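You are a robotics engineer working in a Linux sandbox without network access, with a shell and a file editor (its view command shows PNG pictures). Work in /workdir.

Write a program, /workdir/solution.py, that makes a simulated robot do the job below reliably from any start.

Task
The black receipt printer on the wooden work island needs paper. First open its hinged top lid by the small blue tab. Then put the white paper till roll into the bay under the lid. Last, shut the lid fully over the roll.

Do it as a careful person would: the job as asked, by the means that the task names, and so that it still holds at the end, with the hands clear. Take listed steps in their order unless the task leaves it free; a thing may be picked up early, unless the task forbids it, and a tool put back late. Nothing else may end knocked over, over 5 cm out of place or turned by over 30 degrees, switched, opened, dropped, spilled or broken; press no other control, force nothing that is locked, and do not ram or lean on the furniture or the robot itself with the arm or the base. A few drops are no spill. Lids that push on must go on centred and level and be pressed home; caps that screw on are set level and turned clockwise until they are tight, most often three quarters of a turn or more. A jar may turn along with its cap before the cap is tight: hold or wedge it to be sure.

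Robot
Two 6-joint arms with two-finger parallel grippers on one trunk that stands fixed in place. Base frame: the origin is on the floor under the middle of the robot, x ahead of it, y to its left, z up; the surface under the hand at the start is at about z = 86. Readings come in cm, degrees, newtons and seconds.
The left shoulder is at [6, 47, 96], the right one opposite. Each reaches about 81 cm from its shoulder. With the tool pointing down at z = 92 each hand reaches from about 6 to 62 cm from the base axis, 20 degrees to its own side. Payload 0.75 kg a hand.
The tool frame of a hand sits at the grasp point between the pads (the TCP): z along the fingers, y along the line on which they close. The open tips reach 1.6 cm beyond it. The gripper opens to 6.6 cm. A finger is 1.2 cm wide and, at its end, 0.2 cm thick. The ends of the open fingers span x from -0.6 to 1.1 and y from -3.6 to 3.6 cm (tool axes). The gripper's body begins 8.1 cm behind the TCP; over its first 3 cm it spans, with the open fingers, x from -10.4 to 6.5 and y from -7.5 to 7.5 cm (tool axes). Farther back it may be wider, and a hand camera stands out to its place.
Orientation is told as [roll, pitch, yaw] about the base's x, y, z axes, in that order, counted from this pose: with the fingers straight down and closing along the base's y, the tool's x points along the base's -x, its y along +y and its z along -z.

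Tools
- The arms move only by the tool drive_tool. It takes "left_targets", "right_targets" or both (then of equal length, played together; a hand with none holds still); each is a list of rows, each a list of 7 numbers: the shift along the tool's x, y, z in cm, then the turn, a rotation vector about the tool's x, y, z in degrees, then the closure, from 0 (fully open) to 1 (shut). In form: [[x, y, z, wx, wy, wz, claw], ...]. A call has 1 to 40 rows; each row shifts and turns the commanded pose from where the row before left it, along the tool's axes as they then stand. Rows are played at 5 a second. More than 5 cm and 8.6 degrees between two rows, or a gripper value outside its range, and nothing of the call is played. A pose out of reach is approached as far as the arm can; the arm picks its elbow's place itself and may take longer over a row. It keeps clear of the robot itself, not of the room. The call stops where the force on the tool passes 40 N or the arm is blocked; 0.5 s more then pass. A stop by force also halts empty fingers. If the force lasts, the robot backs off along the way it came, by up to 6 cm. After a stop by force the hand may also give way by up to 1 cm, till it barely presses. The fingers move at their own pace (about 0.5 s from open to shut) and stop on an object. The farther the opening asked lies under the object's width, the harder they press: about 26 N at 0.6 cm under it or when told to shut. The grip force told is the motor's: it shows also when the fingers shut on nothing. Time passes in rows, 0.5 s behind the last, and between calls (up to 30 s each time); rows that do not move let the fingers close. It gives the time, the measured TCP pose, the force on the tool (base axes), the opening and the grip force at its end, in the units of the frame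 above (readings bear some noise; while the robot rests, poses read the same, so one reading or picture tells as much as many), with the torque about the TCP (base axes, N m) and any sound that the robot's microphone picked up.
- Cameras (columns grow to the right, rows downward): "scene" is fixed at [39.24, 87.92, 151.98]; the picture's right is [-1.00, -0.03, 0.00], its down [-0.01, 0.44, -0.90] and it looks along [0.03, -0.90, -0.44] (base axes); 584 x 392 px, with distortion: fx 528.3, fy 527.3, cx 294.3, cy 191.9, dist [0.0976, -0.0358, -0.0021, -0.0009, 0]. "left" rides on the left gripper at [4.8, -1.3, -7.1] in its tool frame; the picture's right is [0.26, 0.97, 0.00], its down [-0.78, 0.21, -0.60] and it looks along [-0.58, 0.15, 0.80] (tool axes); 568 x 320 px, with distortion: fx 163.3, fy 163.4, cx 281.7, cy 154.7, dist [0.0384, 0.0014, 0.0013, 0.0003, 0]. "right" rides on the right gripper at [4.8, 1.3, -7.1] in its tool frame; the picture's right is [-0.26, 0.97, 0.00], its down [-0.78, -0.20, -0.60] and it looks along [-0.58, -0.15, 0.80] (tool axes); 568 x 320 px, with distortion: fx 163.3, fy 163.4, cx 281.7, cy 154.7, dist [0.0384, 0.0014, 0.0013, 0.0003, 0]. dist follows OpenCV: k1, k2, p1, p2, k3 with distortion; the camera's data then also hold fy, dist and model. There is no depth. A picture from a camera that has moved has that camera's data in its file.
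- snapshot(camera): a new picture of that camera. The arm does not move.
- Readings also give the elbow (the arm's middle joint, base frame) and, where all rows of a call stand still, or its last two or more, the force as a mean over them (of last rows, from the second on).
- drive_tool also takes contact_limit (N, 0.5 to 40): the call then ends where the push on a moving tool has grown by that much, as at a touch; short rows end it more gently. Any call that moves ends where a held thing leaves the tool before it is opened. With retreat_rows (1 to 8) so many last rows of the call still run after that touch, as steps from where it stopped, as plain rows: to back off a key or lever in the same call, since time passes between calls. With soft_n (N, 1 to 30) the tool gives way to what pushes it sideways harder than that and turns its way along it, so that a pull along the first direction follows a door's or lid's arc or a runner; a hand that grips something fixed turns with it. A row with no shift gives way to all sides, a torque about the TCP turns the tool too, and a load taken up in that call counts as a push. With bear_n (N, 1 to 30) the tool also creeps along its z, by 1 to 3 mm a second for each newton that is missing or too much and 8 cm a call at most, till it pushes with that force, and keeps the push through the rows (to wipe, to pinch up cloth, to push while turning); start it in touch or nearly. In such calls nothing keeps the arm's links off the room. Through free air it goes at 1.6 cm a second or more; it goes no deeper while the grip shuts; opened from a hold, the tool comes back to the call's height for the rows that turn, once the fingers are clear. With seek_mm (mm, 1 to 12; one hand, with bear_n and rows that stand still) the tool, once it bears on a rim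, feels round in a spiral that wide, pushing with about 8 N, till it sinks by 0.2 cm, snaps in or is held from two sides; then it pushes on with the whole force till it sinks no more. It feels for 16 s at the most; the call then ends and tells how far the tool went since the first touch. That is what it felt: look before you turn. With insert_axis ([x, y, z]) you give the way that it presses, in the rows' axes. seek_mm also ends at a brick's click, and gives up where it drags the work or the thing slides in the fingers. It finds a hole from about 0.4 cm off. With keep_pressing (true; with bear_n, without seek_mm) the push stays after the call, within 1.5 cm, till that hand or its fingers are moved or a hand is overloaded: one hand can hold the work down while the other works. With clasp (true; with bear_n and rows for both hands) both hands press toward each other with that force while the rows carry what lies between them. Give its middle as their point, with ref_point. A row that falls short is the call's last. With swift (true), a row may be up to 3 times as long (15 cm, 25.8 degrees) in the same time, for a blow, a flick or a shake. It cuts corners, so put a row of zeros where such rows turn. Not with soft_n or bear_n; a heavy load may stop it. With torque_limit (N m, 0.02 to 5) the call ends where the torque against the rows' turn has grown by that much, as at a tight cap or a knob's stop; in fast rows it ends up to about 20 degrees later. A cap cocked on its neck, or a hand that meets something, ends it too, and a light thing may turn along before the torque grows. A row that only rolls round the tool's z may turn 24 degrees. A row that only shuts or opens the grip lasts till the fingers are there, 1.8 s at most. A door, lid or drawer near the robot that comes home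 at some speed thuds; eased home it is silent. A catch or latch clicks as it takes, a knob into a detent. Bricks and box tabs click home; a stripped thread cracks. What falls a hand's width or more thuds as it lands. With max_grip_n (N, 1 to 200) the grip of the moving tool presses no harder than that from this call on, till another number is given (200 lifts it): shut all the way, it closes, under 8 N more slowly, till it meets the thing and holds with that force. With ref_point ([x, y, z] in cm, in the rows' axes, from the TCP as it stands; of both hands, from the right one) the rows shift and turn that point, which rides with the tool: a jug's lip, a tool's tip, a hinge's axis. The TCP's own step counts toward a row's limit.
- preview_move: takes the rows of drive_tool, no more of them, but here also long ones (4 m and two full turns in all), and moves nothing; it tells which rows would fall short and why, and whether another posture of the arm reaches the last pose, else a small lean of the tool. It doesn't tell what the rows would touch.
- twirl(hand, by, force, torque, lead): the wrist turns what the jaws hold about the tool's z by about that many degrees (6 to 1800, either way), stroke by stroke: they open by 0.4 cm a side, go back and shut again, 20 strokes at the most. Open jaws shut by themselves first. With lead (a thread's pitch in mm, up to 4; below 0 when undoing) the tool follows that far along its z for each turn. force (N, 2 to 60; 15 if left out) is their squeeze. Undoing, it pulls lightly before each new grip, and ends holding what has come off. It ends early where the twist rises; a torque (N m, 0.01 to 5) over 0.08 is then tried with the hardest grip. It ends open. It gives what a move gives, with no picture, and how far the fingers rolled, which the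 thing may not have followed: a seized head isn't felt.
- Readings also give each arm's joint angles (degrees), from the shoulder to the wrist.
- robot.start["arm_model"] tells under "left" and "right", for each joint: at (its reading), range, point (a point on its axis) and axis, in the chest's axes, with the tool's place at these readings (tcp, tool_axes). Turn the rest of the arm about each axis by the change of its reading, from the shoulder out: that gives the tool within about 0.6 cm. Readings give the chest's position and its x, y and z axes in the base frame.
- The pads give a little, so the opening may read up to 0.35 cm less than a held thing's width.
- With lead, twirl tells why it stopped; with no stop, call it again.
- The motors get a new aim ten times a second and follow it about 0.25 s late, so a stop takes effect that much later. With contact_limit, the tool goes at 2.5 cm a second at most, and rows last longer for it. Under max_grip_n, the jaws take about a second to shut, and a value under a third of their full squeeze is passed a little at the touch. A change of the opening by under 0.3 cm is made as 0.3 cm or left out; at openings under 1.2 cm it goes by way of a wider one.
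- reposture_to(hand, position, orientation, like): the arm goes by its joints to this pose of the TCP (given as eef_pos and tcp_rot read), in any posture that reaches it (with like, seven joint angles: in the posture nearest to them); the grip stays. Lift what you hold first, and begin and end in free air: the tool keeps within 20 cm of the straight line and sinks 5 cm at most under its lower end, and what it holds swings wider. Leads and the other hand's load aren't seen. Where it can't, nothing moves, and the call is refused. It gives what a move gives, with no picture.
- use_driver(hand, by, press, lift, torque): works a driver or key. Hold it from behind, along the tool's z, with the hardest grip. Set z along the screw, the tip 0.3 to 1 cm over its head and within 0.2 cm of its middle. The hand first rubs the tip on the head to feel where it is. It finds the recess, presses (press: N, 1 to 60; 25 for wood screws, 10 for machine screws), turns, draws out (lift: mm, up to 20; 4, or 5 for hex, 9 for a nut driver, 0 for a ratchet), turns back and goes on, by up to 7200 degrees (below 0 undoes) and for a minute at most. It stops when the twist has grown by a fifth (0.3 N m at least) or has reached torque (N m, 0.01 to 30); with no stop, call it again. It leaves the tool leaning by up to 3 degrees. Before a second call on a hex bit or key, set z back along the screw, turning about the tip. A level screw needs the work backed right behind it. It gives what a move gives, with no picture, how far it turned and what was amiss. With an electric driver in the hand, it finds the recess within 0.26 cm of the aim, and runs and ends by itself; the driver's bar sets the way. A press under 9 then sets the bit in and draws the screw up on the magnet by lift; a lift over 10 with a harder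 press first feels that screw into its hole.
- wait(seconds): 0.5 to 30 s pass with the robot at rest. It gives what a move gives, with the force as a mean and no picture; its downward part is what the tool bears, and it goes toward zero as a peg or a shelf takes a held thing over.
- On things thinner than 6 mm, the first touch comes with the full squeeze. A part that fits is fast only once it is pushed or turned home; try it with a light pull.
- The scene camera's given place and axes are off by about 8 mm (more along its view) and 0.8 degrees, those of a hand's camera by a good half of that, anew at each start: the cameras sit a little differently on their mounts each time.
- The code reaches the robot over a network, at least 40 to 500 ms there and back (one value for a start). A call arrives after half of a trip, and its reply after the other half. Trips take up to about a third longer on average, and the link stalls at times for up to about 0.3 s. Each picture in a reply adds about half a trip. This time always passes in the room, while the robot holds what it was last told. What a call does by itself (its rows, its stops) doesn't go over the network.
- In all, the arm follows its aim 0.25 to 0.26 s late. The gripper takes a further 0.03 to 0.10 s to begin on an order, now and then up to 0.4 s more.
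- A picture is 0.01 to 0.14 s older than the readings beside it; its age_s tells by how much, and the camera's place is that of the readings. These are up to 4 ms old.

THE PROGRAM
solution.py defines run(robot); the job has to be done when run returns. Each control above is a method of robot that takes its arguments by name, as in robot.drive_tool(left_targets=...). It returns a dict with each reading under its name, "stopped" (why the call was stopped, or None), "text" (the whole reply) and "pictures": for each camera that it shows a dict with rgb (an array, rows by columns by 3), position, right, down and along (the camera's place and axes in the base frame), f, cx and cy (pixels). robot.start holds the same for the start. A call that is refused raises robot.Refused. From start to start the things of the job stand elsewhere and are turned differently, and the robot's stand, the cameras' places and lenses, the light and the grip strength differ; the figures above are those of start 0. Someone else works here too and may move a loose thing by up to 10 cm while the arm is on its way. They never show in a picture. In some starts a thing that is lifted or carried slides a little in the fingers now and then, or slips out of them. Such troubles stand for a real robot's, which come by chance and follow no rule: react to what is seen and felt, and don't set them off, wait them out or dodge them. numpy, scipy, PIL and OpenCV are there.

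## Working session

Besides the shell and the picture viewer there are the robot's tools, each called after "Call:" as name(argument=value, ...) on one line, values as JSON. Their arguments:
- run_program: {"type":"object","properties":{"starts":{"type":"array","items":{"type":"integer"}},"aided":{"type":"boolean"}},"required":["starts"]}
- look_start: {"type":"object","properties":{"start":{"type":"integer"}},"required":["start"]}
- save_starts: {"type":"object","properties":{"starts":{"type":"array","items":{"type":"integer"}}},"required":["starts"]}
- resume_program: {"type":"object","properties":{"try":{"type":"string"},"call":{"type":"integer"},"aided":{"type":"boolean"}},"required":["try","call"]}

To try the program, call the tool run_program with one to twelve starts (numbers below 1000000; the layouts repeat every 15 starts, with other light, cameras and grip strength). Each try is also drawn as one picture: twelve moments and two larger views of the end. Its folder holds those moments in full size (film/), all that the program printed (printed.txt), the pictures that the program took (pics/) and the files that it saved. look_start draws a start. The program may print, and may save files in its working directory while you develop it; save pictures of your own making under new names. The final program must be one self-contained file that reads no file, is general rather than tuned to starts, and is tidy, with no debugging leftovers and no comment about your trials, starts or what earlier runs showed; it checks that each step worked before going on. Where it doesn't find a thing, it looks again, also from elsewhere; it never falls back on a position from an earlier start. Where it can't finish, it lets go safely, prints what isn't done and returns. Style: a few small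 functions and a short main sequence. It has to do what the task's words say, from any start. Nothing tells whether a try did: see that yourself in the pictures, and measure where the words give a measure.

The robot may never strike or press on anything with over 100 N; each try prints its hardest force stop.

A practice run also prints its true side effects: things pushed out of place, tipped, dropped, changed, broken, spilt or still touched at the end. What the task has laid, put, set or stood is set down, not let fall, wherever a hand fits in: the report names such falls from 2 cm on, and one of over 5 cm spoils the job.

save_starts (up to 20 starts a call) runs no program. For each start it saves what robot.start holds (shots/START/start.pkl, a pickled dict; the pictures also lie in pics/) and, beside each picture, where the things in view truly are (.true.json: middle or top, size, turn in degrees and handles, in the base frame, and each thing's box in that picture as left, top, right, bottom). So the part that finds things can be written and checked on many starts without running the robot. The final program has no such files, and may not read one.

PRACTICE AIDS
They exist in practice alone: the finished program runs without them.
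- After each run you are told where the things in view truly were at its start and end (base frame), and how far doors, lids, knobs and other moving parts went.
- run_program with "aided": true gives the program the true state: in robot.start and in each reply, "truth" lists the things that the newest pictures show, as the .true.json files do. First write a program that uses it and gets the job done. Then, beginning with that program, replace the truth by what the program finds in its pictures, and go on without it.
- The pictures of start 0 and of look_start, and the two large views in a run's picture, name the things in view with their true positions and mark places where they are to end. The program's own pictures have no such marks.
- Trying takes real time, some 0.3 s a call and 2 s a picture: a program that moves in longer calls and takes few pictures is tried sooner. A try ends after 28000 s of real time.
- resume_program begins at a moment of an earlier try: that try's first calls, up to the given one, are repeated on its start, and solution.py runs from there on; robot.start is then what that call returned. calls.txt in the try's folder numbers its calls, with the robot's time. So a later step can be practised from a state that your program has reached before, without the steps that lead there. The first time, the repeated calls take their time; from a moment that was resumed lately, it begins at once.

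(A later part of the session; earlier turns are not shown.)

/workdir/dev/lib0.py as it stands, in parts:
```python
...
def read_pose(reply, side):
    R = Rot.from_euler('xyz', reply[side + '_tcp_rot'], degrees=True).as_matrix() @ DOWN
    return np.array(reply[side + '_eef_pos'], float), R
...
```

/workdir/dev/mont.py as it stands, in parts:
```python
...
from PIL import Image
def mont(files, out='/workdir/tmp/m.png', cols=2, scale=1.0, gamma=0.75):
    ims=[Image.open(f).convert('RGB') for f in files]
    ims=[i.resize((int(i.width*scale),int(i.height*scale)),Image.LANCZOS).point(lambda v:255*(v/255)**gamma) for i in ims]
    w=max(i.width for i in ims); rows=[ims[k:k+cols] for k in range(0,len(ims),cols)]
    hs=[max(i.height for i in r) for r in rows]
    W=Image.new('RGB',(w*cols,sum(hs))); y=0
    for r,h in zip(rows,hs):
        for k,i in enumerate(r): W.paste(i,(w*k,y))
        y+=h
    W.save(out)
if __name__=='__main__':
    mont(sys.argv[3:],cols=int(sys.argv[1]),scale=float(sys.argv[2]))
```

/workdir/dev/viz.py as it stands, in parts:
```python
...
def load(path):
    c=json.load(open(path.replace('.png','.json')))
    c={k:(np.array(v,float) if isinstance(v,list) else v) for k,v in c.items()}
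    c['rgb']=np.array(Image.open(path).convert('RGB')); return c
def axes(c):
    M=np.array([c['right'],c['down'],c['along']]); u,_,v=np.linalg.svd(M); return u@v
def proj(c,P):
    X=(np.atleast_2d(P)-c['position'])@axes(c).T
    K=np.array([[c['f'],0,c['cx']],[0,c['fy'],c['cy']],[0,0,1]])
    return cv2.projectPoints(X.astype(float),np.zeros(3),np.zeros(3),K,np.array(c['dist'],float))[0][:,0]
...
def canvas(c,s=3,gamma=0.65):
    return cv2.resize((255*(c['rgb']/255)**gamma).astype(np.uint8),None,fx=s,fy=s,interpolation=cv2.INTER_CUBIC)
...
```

Call:
run_program(starts=[1,5,10,15], aided=true)

```text
start 1: the program ran to its end; ended at 99 s after 72 calls; force stops 0; side effects: none; picture: runs/008_start1/film.png
truly, at the start (base frame, cm): receipt printer lid middle [57.6, 5.9, 95.5], turned to -0.0 degrees (shut 0.0, open 95.0); till roll middle [46.8, -20.0, 88.8], turned -84.0 degrees
truly, at the end (base frame, cm): receipt printer lid middle [57.6, 5.9, 95.5], turned to -0.0 degrees (shut 0.0, open 95.0); till roll middle [46.8, -20.0, 88.8], turned -84.0 degrees
truly, parts that move: receipt printer lid turns from 0 (shut) to 95 (open) degrees: -0 at the start, -0 to -0 on the way, -0 at the end; receipt print button slides from 0 (shut) to 3 (open) mm: -0 at the start, -0 to -0 on the way, -0 at the end; maker stamp slides from 0 (shut) to 16 (open) mm: -0 at the start, -0 to -0 on the way, -0 at the end

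start 5: the program ran to its end; ended at 116 s after 70 calls; force stops 0; side effects: none; picture: runs/008_start5/film.png
truly, at the start (base frame, cm): receipt printer lid middle [62.6, 5.9, 95.5], turned to -0.0 degrees (shut 0.0, open 95.0); till roll middle [47.8, -19.8, 88.8], turned 70.0 degrees
truly, at the end (base frame, cm): receipt printer lid middle [62.6, 5.9, 95.5], turned to -0.0 degrees (shut 0.0, open 95.0); till roll middle [47.8, -19.8, 88.8], turned 70.0 degrees
truly, parts that move: receipt printer lid turns from 0 (shut) to 95 (open) degrees: -0 at the start, -0 to -0 on the way, -0 at the end; maker stamp slides from 0 (shut) to 16 (open) mm: -0 at the start, -0 to -0 on the way, -0 at the end; receipt print button slides from 0 (shut) to 3 (open) mm: -0 at the start, -0 to -0 on the way, -0 at the end

start 10: the program ran to its end; ended at 94 s after 69 calls; force stops 0; side effects: none; picture: runs/008_start10/film.png
truly, at the start (base frame, cm): receipt printer lid middle [57.6, 15.9, 95.5], turned to -0.0 degrees (shut 0.0, open 95.0); till roll middle [49.4, -16.6, 88.8], turned 7.0 degrees
truly, at the end (base frame, cm): receipt printer lid middle [57.6, 15.9, 95.5], turned to -0.0 degrees (shut 0.0, open 95.0); till roll middle [49.4, -16.6, 88.8], turned 7.0 degrees
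truly, parts that move: receipt printer lid turns from 0 (shut) to 95 (open) degrees: -0 at the start, -0 to -0 on the way, -0 at the end; receipt print button slides from 0 (shut) to 3 (open) mm: -0 at the start, -0 to -0 on the way, -0 at the end; maker stamp slides from 0 (shut) to 16 (open) mm: -0 at the start, -0 to -0 on the way, -0 at the end

start 15: the program ran to its end; ended at 100 s after 71 calls; force stops 0; side effects: none; picture: runs/008_start15/film.png
truly, at the start (base frame, cm): receipt printer lid middle [57.6, 0.9, 95.5], turned to -0.0 degrees (shut 0.0, open 95.0); till roll middle [52.1, -17.6, 88.8], turned 99.0 degrees
truly, at the end (base frame, cm): receipt printer lid middle [57.6, 0.9, 95.5], turned to -0.0 degrees (shut 0.0, open 95.0); till roll middle [52.1, -17.6, 88.8], turned 99.0 degrees
truly, parts that move: receipt printer lid turns from 0 (shut) to 95 (open) degrees: -0 at the start, -0 to -0 on the way, -0 at the end; receipt print button slides from 0 (shut) to 3 (open) mm: -0 at the start, -0 to -0 on the way, -0 at the end; maker stamp slides from 0 (shut) to 16 (open) mm: -0 at the start, -0 to -0 on the way, -0 at the end
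```

```bash
cd /workdir; cat > dev/servo.py <<'EOF'
import sys; sys.path.insert(0,'/workdir/dev')
from lib0 import *
L1,L2=30.58,30.0
def arm_q(p,R,side):
    W=p-20*R[:,2]-[6,47 if side=='left' else -47,96]
    d=np.linalg.norm(W); rho=np.hypot(W[0],W[1])
    bend=np.arccos(np.clip((d*d-L1*L1-L2*L2)/(2*L1*L2),-1,1))
    up=np.arctan2(rho,W[2])-np.arctan2(L2*np.sin(bend),L1+L2*np.cos(bend))
    return np.degrees([np.arctan2(W[1],W[0]),up,bend])
def table(run):
    L=[l for l in pickle.load(open(run+'/log.pkl','rb')) if 'side' in l]
    rows=[];prev={}
    for l in L:
        s=l['side'];p,R=read_pose(l['r'],s)
        qc=arm_q(l['p'],l['R'],s);qm=arm_q(p,R,s)
        if s in prev:
            a=np.radians(qm)
            ge=L2*np.sin(a[1]+a[2]); gs=L1*np.sin(a[1])+ge
            rows.append([s=='left',*(qc-prev[s][0]),*(qm-qc),*(qm-prev[s][1]),gs,ge,R[2,2],*(p-l['p'])])
        prev[s]=(qc,qm)
    return np.array(rows)
if __name__=='__main__':
    import matplotlib; matplotlib.use('Agg'); import matplotlib.pyplot as plt
    fig,ax=plt.subplots(2,3,figsize=(16,8))
    for run,c in zip(['1','5','10','15'],'rgbk'):
        A=table('runs/008_start'+run)
        for j in range(3):
            ax[0,j].scatter(A[:,1+j],A[:,4+j],c=c,s=10); ax[0,j].set_xlim(-15,15); ax[0,j].grid(True)
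            m=abs(A[:,1+j])>4
            ax[1,j].scatter(A[m,10 if j<2 else 11],A[m,4+j],c=c,s=10); ax[1,j].grid(True)
    plt.tight_layout();plt.savefig('tmp/m.png',dpi=90)
EOF
python3 dev/servo.py
```

```text
Traceback (most recent call last):
  File "/workdir/dev/servo.py", line 23, in <module>
    import matplotlib; matplotlib.use('Agg'); import matplotlib.pyplot as plt
    ^^^^^^^^^^^^^^^^^
ModuleNotFoundError: No module named 'matplotlib'
```

```bash
cd /workdir; cat > dev/plot.py <<'EOF'
import numpy as np, cv2
def panel(series,xlim,ylim,title,size=(520,360)):
    w,h=size; im=np.full((h,w,3),255,np.uint8)
    f=lambda x,y:(int((x-xlim[0])/(xlim[1]-xlim[0])*w),int(h-(y-ylim[0])/(ylim[1]-ylim[0])*h))
    for x in np.linspace(*xlim,7):
        cv2.line(im,f(x,ylim[0]),f(x,ylim[1]),(220,)*3); cv2.putText(im,f'{x:.3g}',(f(x,0)[0]+2,h-4),0,.4,(0,0,0))
    for y in np.linspace(*ylim,7):
        cv2.line(im,f(xlim[0],y),f(xlim[1],y),(220,)*3); cv2.putText(im,f'{y:.3g}',(2,f(0,y)[1]-2),0,.4,(0,0,0))
    for (X,Y),c in zip(series,[(0,0,255),(0,160,0),(255,0,0),(0,0,0),(200,0,200),(0,160,200)]*9):
        for x,y in zip(X,Y): cv2.circle(im,f(x,y),2,c,-1)
    cv2.putText(im,title,(40,15),0,.5,(0,0,0)); cv2.rectangle(im,(0,0),(w-1,h-1),(0,0,0)); return im
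EOF
python3 - <<'EOF'
import sys; sys.path.insert(0,'/workdir/dev')
from servo import *; from plot import panel
D=[table('runs/008_start'+r) for r in ['1','5','10','15']]
top=[panel([(A[:,1+j],A[:,4+j]) for A in D],(-15,15),(-.6,.6) if j==0 else (-3,3),f'err vs dcmd j{j}') for j in range(3)]
bot=[panel([(A[abs(A[:,1+j])>4,10 if j<2 else 11],A[abs(A[:,1+j])>4,4+j]) for A in D],(0,60) if j<2 else (0,36),(-.6,.6) if j==0 else (-3,3),f'err vs lever j{j}') for j in range(3)]
cv2.imwrite('tmp/m.png',np.vstack([np.hstack(top),np.hstack(bot)]))
EOF
```

```text
(no output)
```

View /workdir/tmp/m.png

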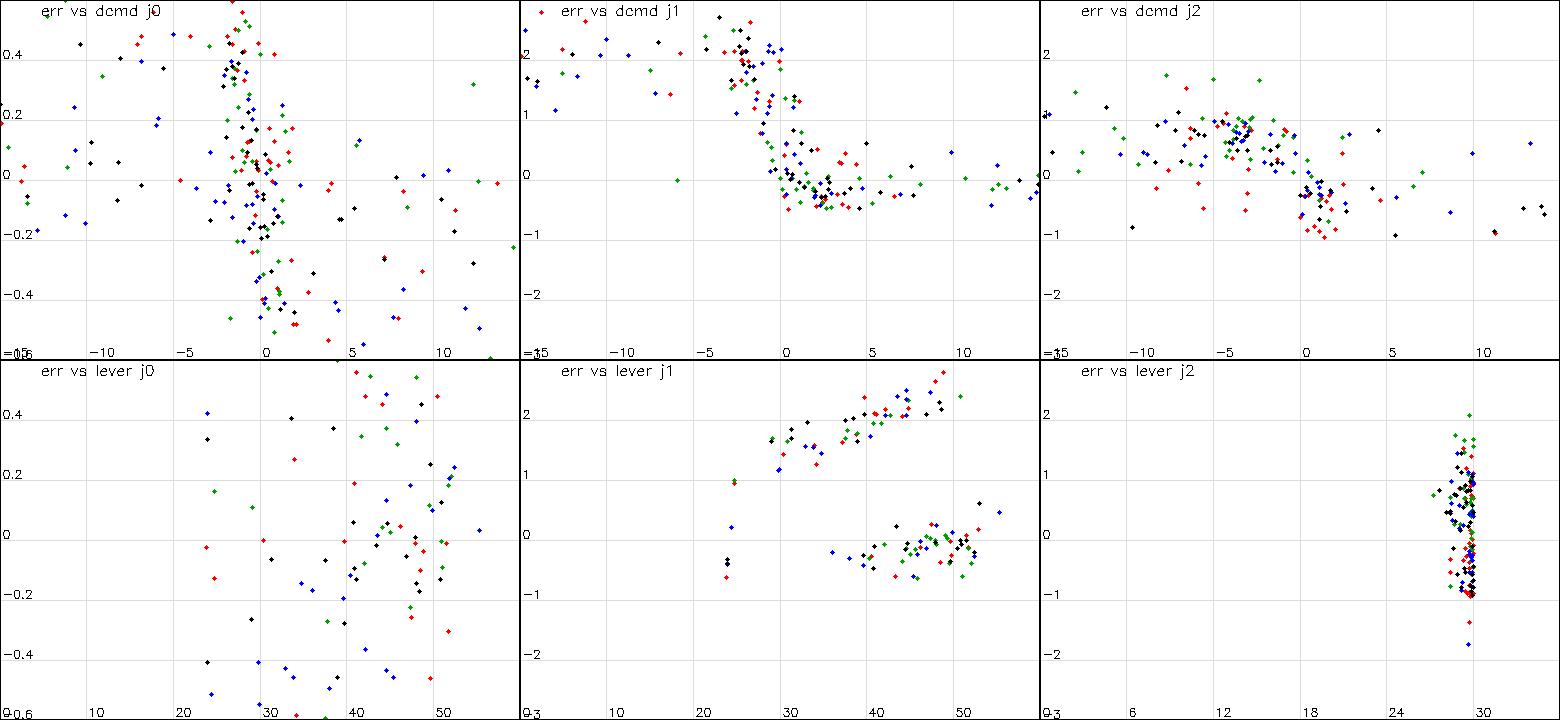

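```bash
cd /workdir; python3 - <<'EOF'
import glob
from PIL import Image
W=Image.new('RGB',(1800,1000))
k=0
for r in ['1','5','10','15']:
    fs=sorted(glob.glob(f'runs/008_start{r}/pics/*.png'))[3:]
    for f in fs[1:14:3]:
        W.paste(Image.open(f).crop((104,0,464,250)),(360*(k%5),250*(k//5))); k+=1
W.save('tmp/m.png')
EOF
```

```text
(no output)
```

View /workdir/tmp/m.png

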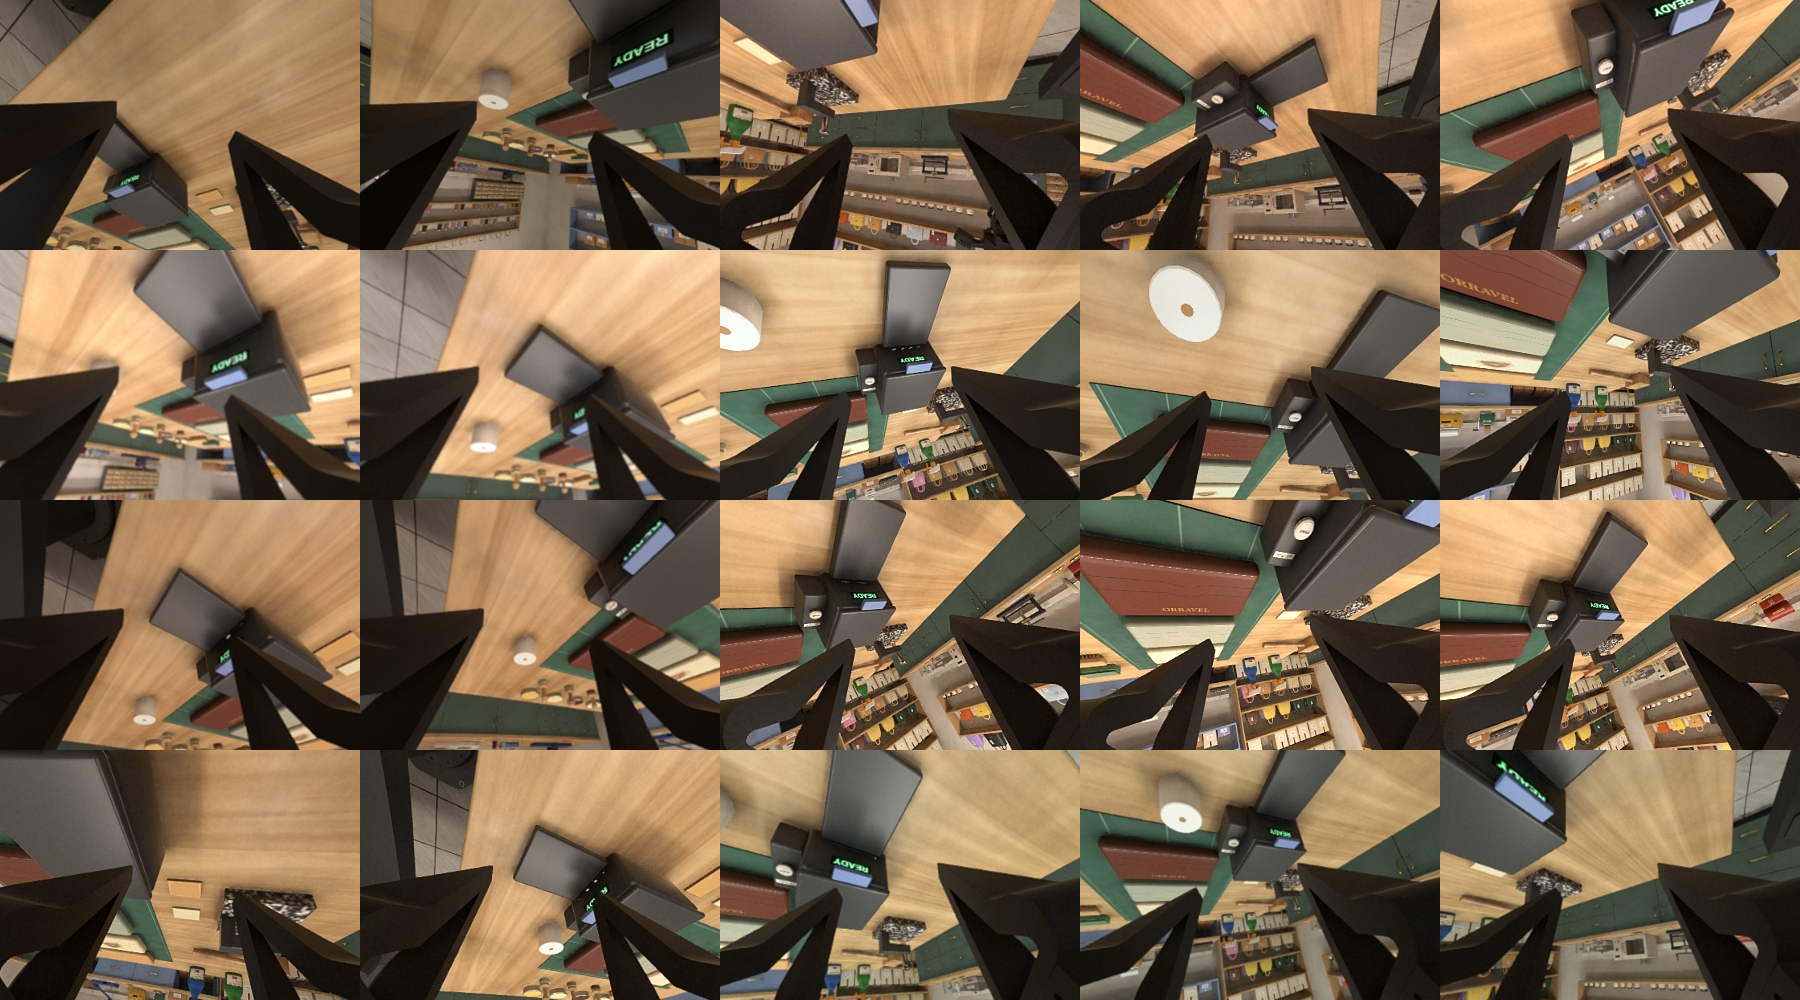

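```bash
cd /workdir; python3 - <<'EOF'
import sys; sys.path.insert(0,'dev')
from viz import *
out=[]
for n in ['009','012']:
    c=load(f'runs/002_start13/pics/{n}_left.png')
    im=canvas(c,3,0.5)
    for x in range(0,568,40):
        cv2.line(im,(x*3+1,270),(x*3+1,960),(0,255,255),1); cv2.putText(im,str(x),(x*3+3,285),0,.5,(255,0,0))
    for y in range(120,320,40):
        cv2.line(im,(0,y*3+1),(1704,y*3+1),(0,255,255),1); cv2.putText(im,str(y),(3,y*3-2),0,.5,(255,0,0))
    out.append(im[270:])
Image.fromarray(np.vstack(out)).save('tmp/m.png')
print({k:v for k,v in c.items() if k!='rgb'})
EOF
```

```text
{'position': array([36.33, 13.72, 93.48]), 'right': array([ 0.49,  0.84, -0.23]), 'down': array([-0.13,  0.34,  0.93]), 'along': array([ 0.86, -0.43,  0.27]), 'f': 163.3, 'cx': 281.7, 'cy': 154.7, 'fy': 163.4, 'dist': array([0.04, 0.  , 0.  , 0.  , 0.  ]), 'model': 'radial', 'age_s': 0.075}
```

View /workdir/tmp/m.png

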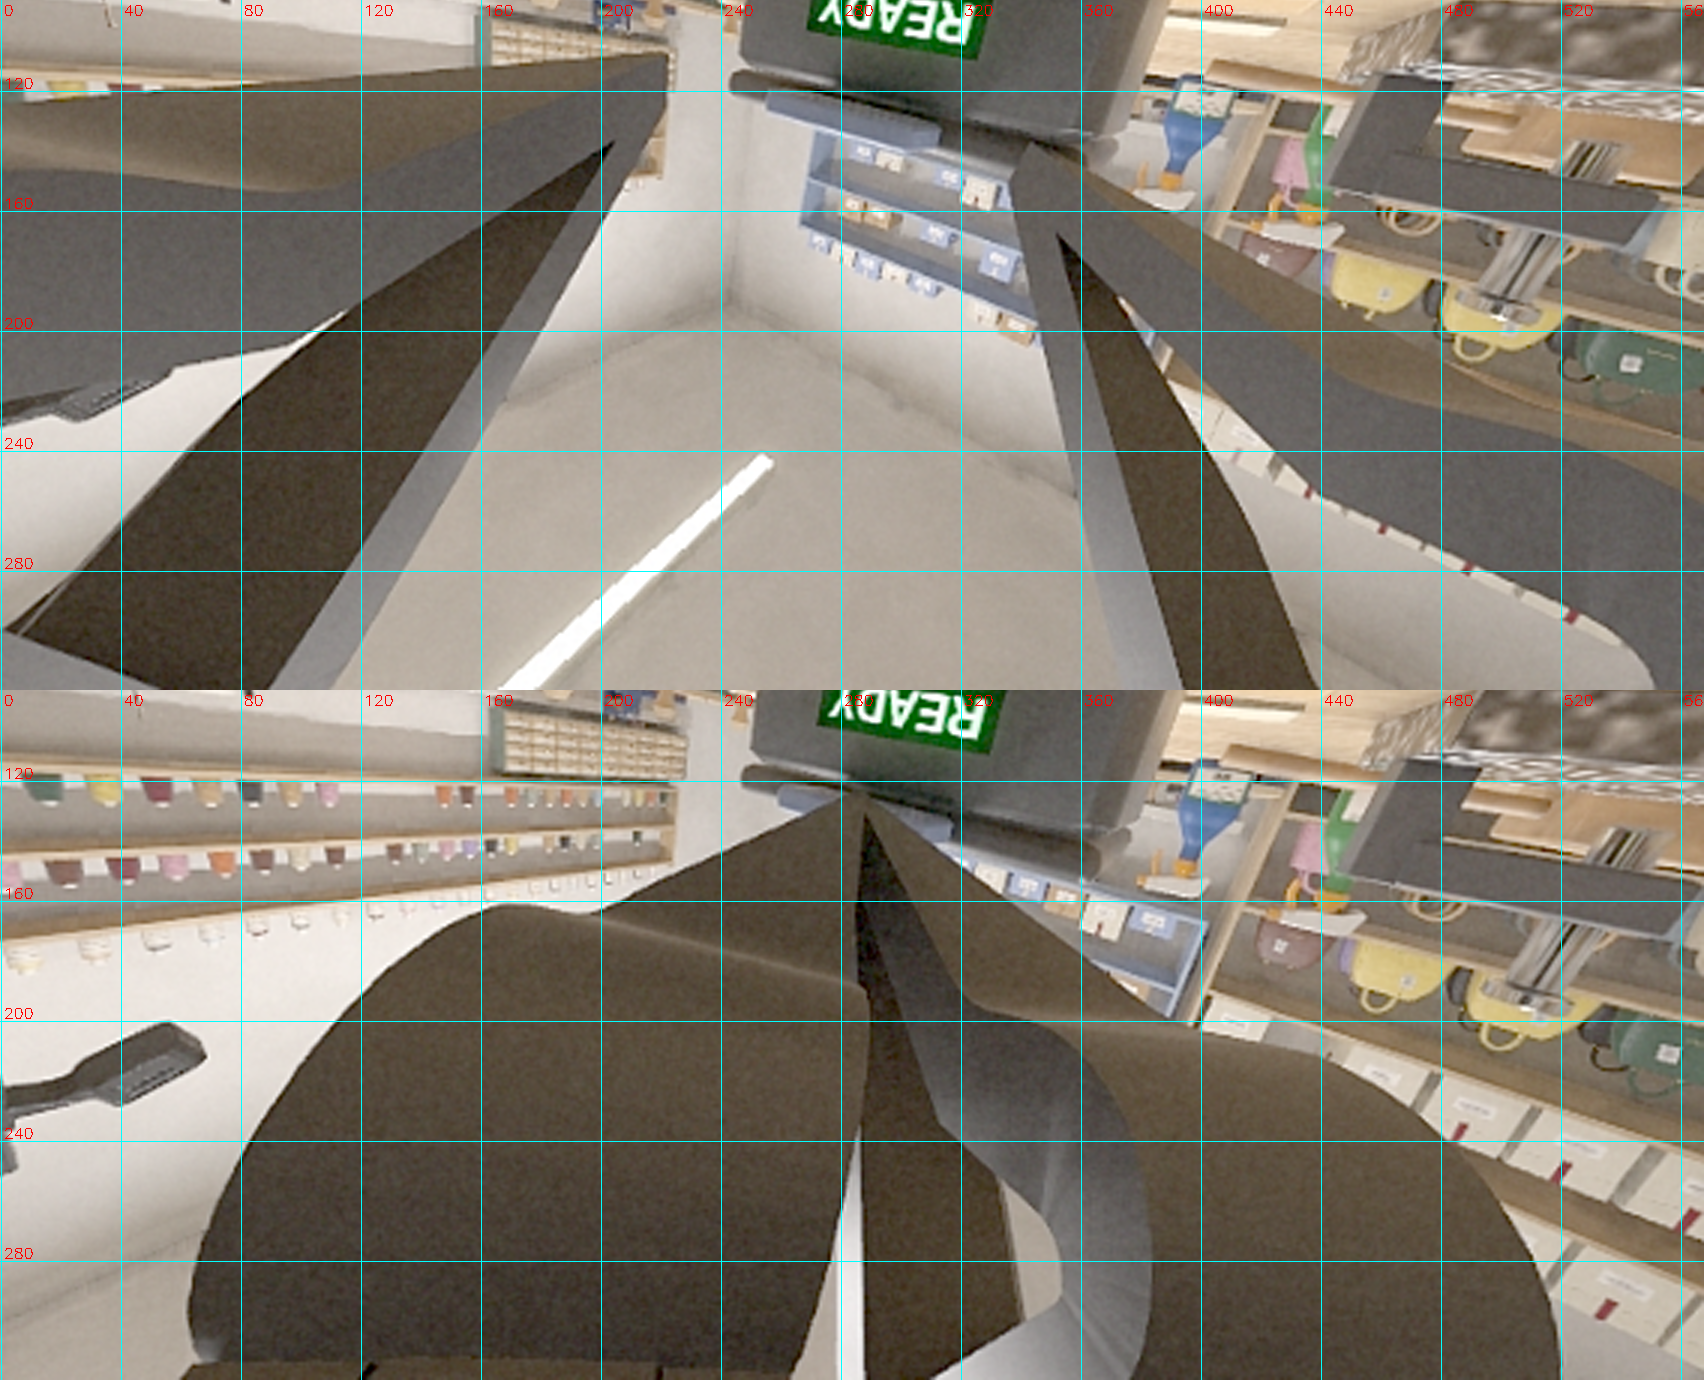

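```bash
cd /workdir; python3 - <<'EOF'
import sys; sys.path.insert(0,'dev')
from viz import *
import pickle
from lib0 import read_pose
for s in [0,1,2,13]:
  d=pickle.load(open(f'shots/{s}/start.pkl','rb'))
  for side in ['left','right']:
    p,R=read_pose(d,side); c=d['pictures'][side]
    print(s,side,R.T@(c['position']-p),(axes(c)@R).round(3).ravel(),c['f'],c['cx'],c['cy'],c['dist'], c['rgb'].shape)
d=pickle.load(open(f'shots/13/start.pkl','rb')); p,R=read_pose(d,'left'); c=dict(d['pictures']['left'])
A=axes(c)@R; C=R.T@(c['position']-p)
K=np.array([[c['f'],0,c['cx']],[0,c['fy'],c['cy']],[0,0,1]])
def ray(u): 
    x=cv2.undistortPoints(np.array([[u]],float),K,c['dist'])[0,0]; v=A.T@np.r_[x,1]; return v/np.linalg.norm(v)
def tri(uo,uc,sg):
    a,b=ray(uo),ray(uc); o=C-[0,sg*3.3,0]
    t=np.linalg.lstsq(np.c_[a,-b],C-o,rcond=None)[0]; return o+t[0]*a, C+t[1]*b
print('tipL',tri((222,109),(285,123),-1)); print('tipR',tri((344,137),(285,123),1))
print('creaseL in',tri((108,152),(288,190),-1)); print('creaseR in',tri((443,214),(324,194),1))
def on_y(u,y): r=ray(u); return C+r*(y-C[1])/r[1]
for u in [(222,109),(221.5,122),(204,137),(160,231),(110,318)]: print(u,on_y(u,-3.3))
for u in [(344,137),(337,149),(352,167),(356,240),(374,318)]: print(u,on_y(u,3.3))
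def on_z(u,z): r=ray(u); return C+r*(z-C[2])/r[2]
for u in [(197,164),(288,190),(324,194),(397,203)]:
    print(u,[on_z(u,z) for z in (-3,-3.5,-4)])
EOF
```

```text
0 left [ 4.77 -1.3  -7.08] [ 0.26  0.97  0.   -0.78  0.2  -0.6  -0.58  0.15  0.8 ] 163.3 281.7 154.7 [0.04 0.   0.   0.   0.  ] (320, 568, 3)
0 right [ 4.87  1.23 -7.1 ] [-0.26  0.97  0.   -0.78 -0.2  -0.6  -0.58 -0.15  0.8 ] 163.3 281.7 154.7 [0.04 0.   0.   0.   0.  ] (320, 568, 3)
1 left [ 4.85 -1.31 -7.1 ] [ 0.26  0.97  0.   -0.78  0.2  -0.6  -0.58  0.15  0.8 ] 163.3 281.7 154.7 [0.04 0.   0.   0.   0.  ] (320, 568, 3)
1 right [ 4.85  1.29 -7.11] [-0.26  0.97 -0.   -0.78 -0.21 -0.6  -0.58 -0.15  0.8 ] 163.3 281.7 154.7 [0.04 0.   0.   0.   0.  ] (320, 568, 3)
2 left [ 4.75 -1.25 -7.1 ] [ 0.26  0.97 -0.   -0.78  0.2  -0.6  -0.58  0.15  0.8 ] 163.3 281.7 154.7 [0.04 0.   0.   0.   0.  ] (320, 568, 3)
2 right [ 4.8   1.22 -7.12] [-0.26  0.97 -0.   -0.78 -0.21 -0.6  -0.58 -0.15  0.8 ] 163.3 281.7 154.7 [0.04 0.   0.   0.   0.  ] (320, 568, 3)
13 left [ 4.8  -1.19 -7.1 ] [ 0.26  0.97 -0.   -0.78  0.2  -0.6  -0.58  0.15  0.8 ] 163.3 281.7 154.7 [0.04 0.   0.   0.   0.  ] (320, 568, 3)
13 right [ 4.76  1.28 -7.12] [-0.26  0.97 -0.   -0.78 -0.21 -0.6  -0.58 -0.15  0.8 ] 163.3 281.7 154.7 [0.04 0.   0.   0.   0.  ] (320, 568, 3)
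tipL (array([ 1.01, -0.02,  0.97]), array([ 1.08, -0.02,  1.  ]))
tipR (array([ 1.29, -0.08,  0.58]), array([ 1.28, -0.08,  0.57]))
creaseL in (array([ 2.35, -0.38, -4.69]), array([ 2.27, -0.38, -4.78]))
creaseR in (array([ 2.12,  0.58, -4.46]), array([ 2.07,  0.58, -4.51]))
(222, 109) [ 1.05 -3.3   0.9 ]
(221.5, 122) [ 0.31 -3.3   0.91]
(204, 137) [ 0.82 -3.3  -1.49]
(160, 231) [-0.37 -3.3  -4.63]
(110, 318) [-0.61 -3.3  -6.23]
(344, 137) [1.22 3.3  0.72]
(337, 149) [0.38 3.3  0.74]
(352, 167) [ 0.74  3.3  -1.25]
(356, 240) [-0.8   3.3  -3.86]
(374, 318) [-1.29  3.3  -5.88]
(197, 164) [array([ 0.79, -2.96, -3.  ]), array([ 1.28, -2.75, -3.5 ]), array([ 1.77, -2.53, -4.  ])]
(288, 190) [array([ 0.33,  0.24, -3.  ]), array([ 0.87,  0.06, -3.5 ]), array([ 1.42, -0.11, -4.  ])]
(324, 194) [array([ 0.47,  1.61, -3.  ]), array([ 1.  ,  1.27, -3.5 ]), array([ 1.52,  0.93, -4.  ])]
(397, 203) [array([ 0.74,  4.53, -3.  ]), array([ 1.23,  3.83, -3.5 ]), array([ 1.73,  3.14, -4.  ])]
```

```bash
cd /workdir; cat > dev/fing.py <<'EOF'
import sys; sys.path.insert(0,'/workdir/dev')
from viz import *
import pickle, glob
from lib0 import read_pose
from scipy.ndimage import map_coordinates, gaussian_filter
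from scipy.optimize import least_squares
def toolcam(c,side):
    sg=1 if side=='left' else -1
    d=pickle.load(open('/workdir/shots/1/start.pkl','rb')); p,R=read_pose(d,side); A=axes(d['pictures'][side])@R
    c=dict(c); c.update(position=np.array([4.8,-1.3*sg,-7.1]),right=A[0],down=A[1],along=A[2]); return c
def lines(m):
    xa,kA,xc,kC,kY,zt=m; E=[]
    for s in (-1,1):
        g=3.3
        E.append(((xa-kA*0.4,s*g,zt-0.4),(xa-kA*5,s*g,zt-5),(-1,-s*.3,0),14))
        E.append(((xa+.25,s*g,zt),(xc-.25,s*g,zt),(0,-s,.3),6))
        E.append(((xc+kC*.5,s*(g+.2+kY*.5),zt-.5),(xc+kC*3.5,s*(g+.2+kY*3.5),zt-3.5),(1,0,1),14))
    return E
def pts(c,m,t):
    U=[];N=[]
    for a,b,n,k in lines(m):
        P=np.linspace(a,b,k)-t; u=proj(c,P); d=proj(c,P+0.01*(np.array(b)-a))-u; d/=np.linalg.norm(d,axis=1)[:,None]
        nn=np.c_[-d[:,1],d[:,0]]; o=proj(c,P+0.01*np.array(n))-u; nn*=np.sign((nn*o).sum(1))[:,None]
        U.append(u);N.append(nn)
    return np.vstack(U),np.vstack(N)
def search(M,U,N,w):
    s=np.arange(-w,w+.01,.25); X=U[:,None]+N[:,None]*s[None,:,None]
    f=lambda X:map_coordinates(M,[X[...,1],X[...,0]],order=1,mode='nearest')
    g=f(X+N[:,None])-f(X-N[:,None]); k=g.argmax(1); return U+N*s[k][:,None],g.max(1)
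if __name__=='__main__':
    views=[]
    for s in range(20):
        for side in ('left','right'):
            views.append((s,side,toolcam(load(f'/workdir/shots/{s}/pics/000_{side}.png'),side)))
    m=np.array([-.6,.17,.6,.2,.4,1.6]); T=np.zeros((len(views),3))
    Ms=[gaussian_filter(c['rgb'].max(2).astype(float),.7) for _,_,c in views]
    for it,w in enumerate([16,10,6,4,3,3]):
        obs=[]
        for i,(s,side,c) in enumerate(views):
            U,N=pts(c,m,T[i]); O,g=search(Ms[i],U,N,w); obs.append((O,N,g>8))
        def res(x):
            mm=x[:6]; r=[]
            for i,(s,side,c) in enumerate(views):
                U,_=pts(c,mm,x[6+3*i:9+3*i]); O,N,ok=obs[i]; r.append(((O-U)*N).sum(1)*ok)
            return np.r_[np.concatenate(r),x[6:]/0.8,(mm[3]-.2)*100]
        from scipy.sparse import lil_matrix
        n=68; S=lil_matrix((n*len(views)+3*len(views)+1,6+3*len(views))); S[:,:6]=1
        for i in range(len(views)): S[n*i:n*i+n,6+3*i:9+3*i]=1; S[n*len(views)+3*i:n*len(views)+3*i+3,6+3*i:9+3*i]=1
        r=least_squares(res,np.r_[m,T.ravel()],loss='soft_l1',f_scale=.7,jac_sparsity=S,max_nfev=25); m=r.x[:6]; T=r.x[6:].reshape(-1,3)
        print(w,m.round(3),T.mean(0),T.std(0),np.median(abs(r.fun[:n*len(views)])))
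    print(T[::2].mean(0),T[1::2].mean(0)); print(T[26])
    out=[]
    for i in range(12):
        c=views[i][2]; im=canvas(c,2); U,N=pts(c,m,T[i])
        for u in U: cv2.circle(im,tuple(np.int32(((u+.5)*2-.5)*16)),16,(255,0,0),-1,cv2.LINE_AA,4)
        out.append(im[160:460,290:850])
    Image.fromarray(np.vstack([np.hstack(out[k:k+3]) for k in range(0,9,3)])).save('/workdir/tmp/m.png')
EOF
time python3 dev/fing.py
```

```text
16 [-0.19  0.21  0.75  0.26  0.28  1.5 ] [-0.01  0.03  0.01] [0.35 0.31 0.58] 0.4879879816260702
10 [-0.18  0.2   0.75  0.25  0.3   1.56] [-0.01  0.03  0.01] [0.35 0.32 0.71] 0.42438501088503466
6 [-0.16  0.2   0.77  0.25  0.3   1.55] [-0.    0.01  0.04] [0.36 0.33 0.63] 0.423717645620943
4 [-0.16  0.19  0.78  0.25  0.3   1.54] [0.   0.01 0.04] [0.37 0.34 0.62] 0.46473898893244153
3 [-0.16  0.19  0.78  0.24  0.3   1.54] [0.   0.   0.05] [0.37 0.34 0.61] 0.4652124565250457
3 [-0.16  0.19  0.78  0.24  0.3   1.54] [0.   0.   0.05] [0.37 0.34 0.61] 0.47240691056254647
[-0.07  0.07  0.24] [ 0.08 -0.07 -0.14]
[-0.33  0.15  0.68]
real	0m37.107s
user	0m37.027s
sys	0m0.200s
```

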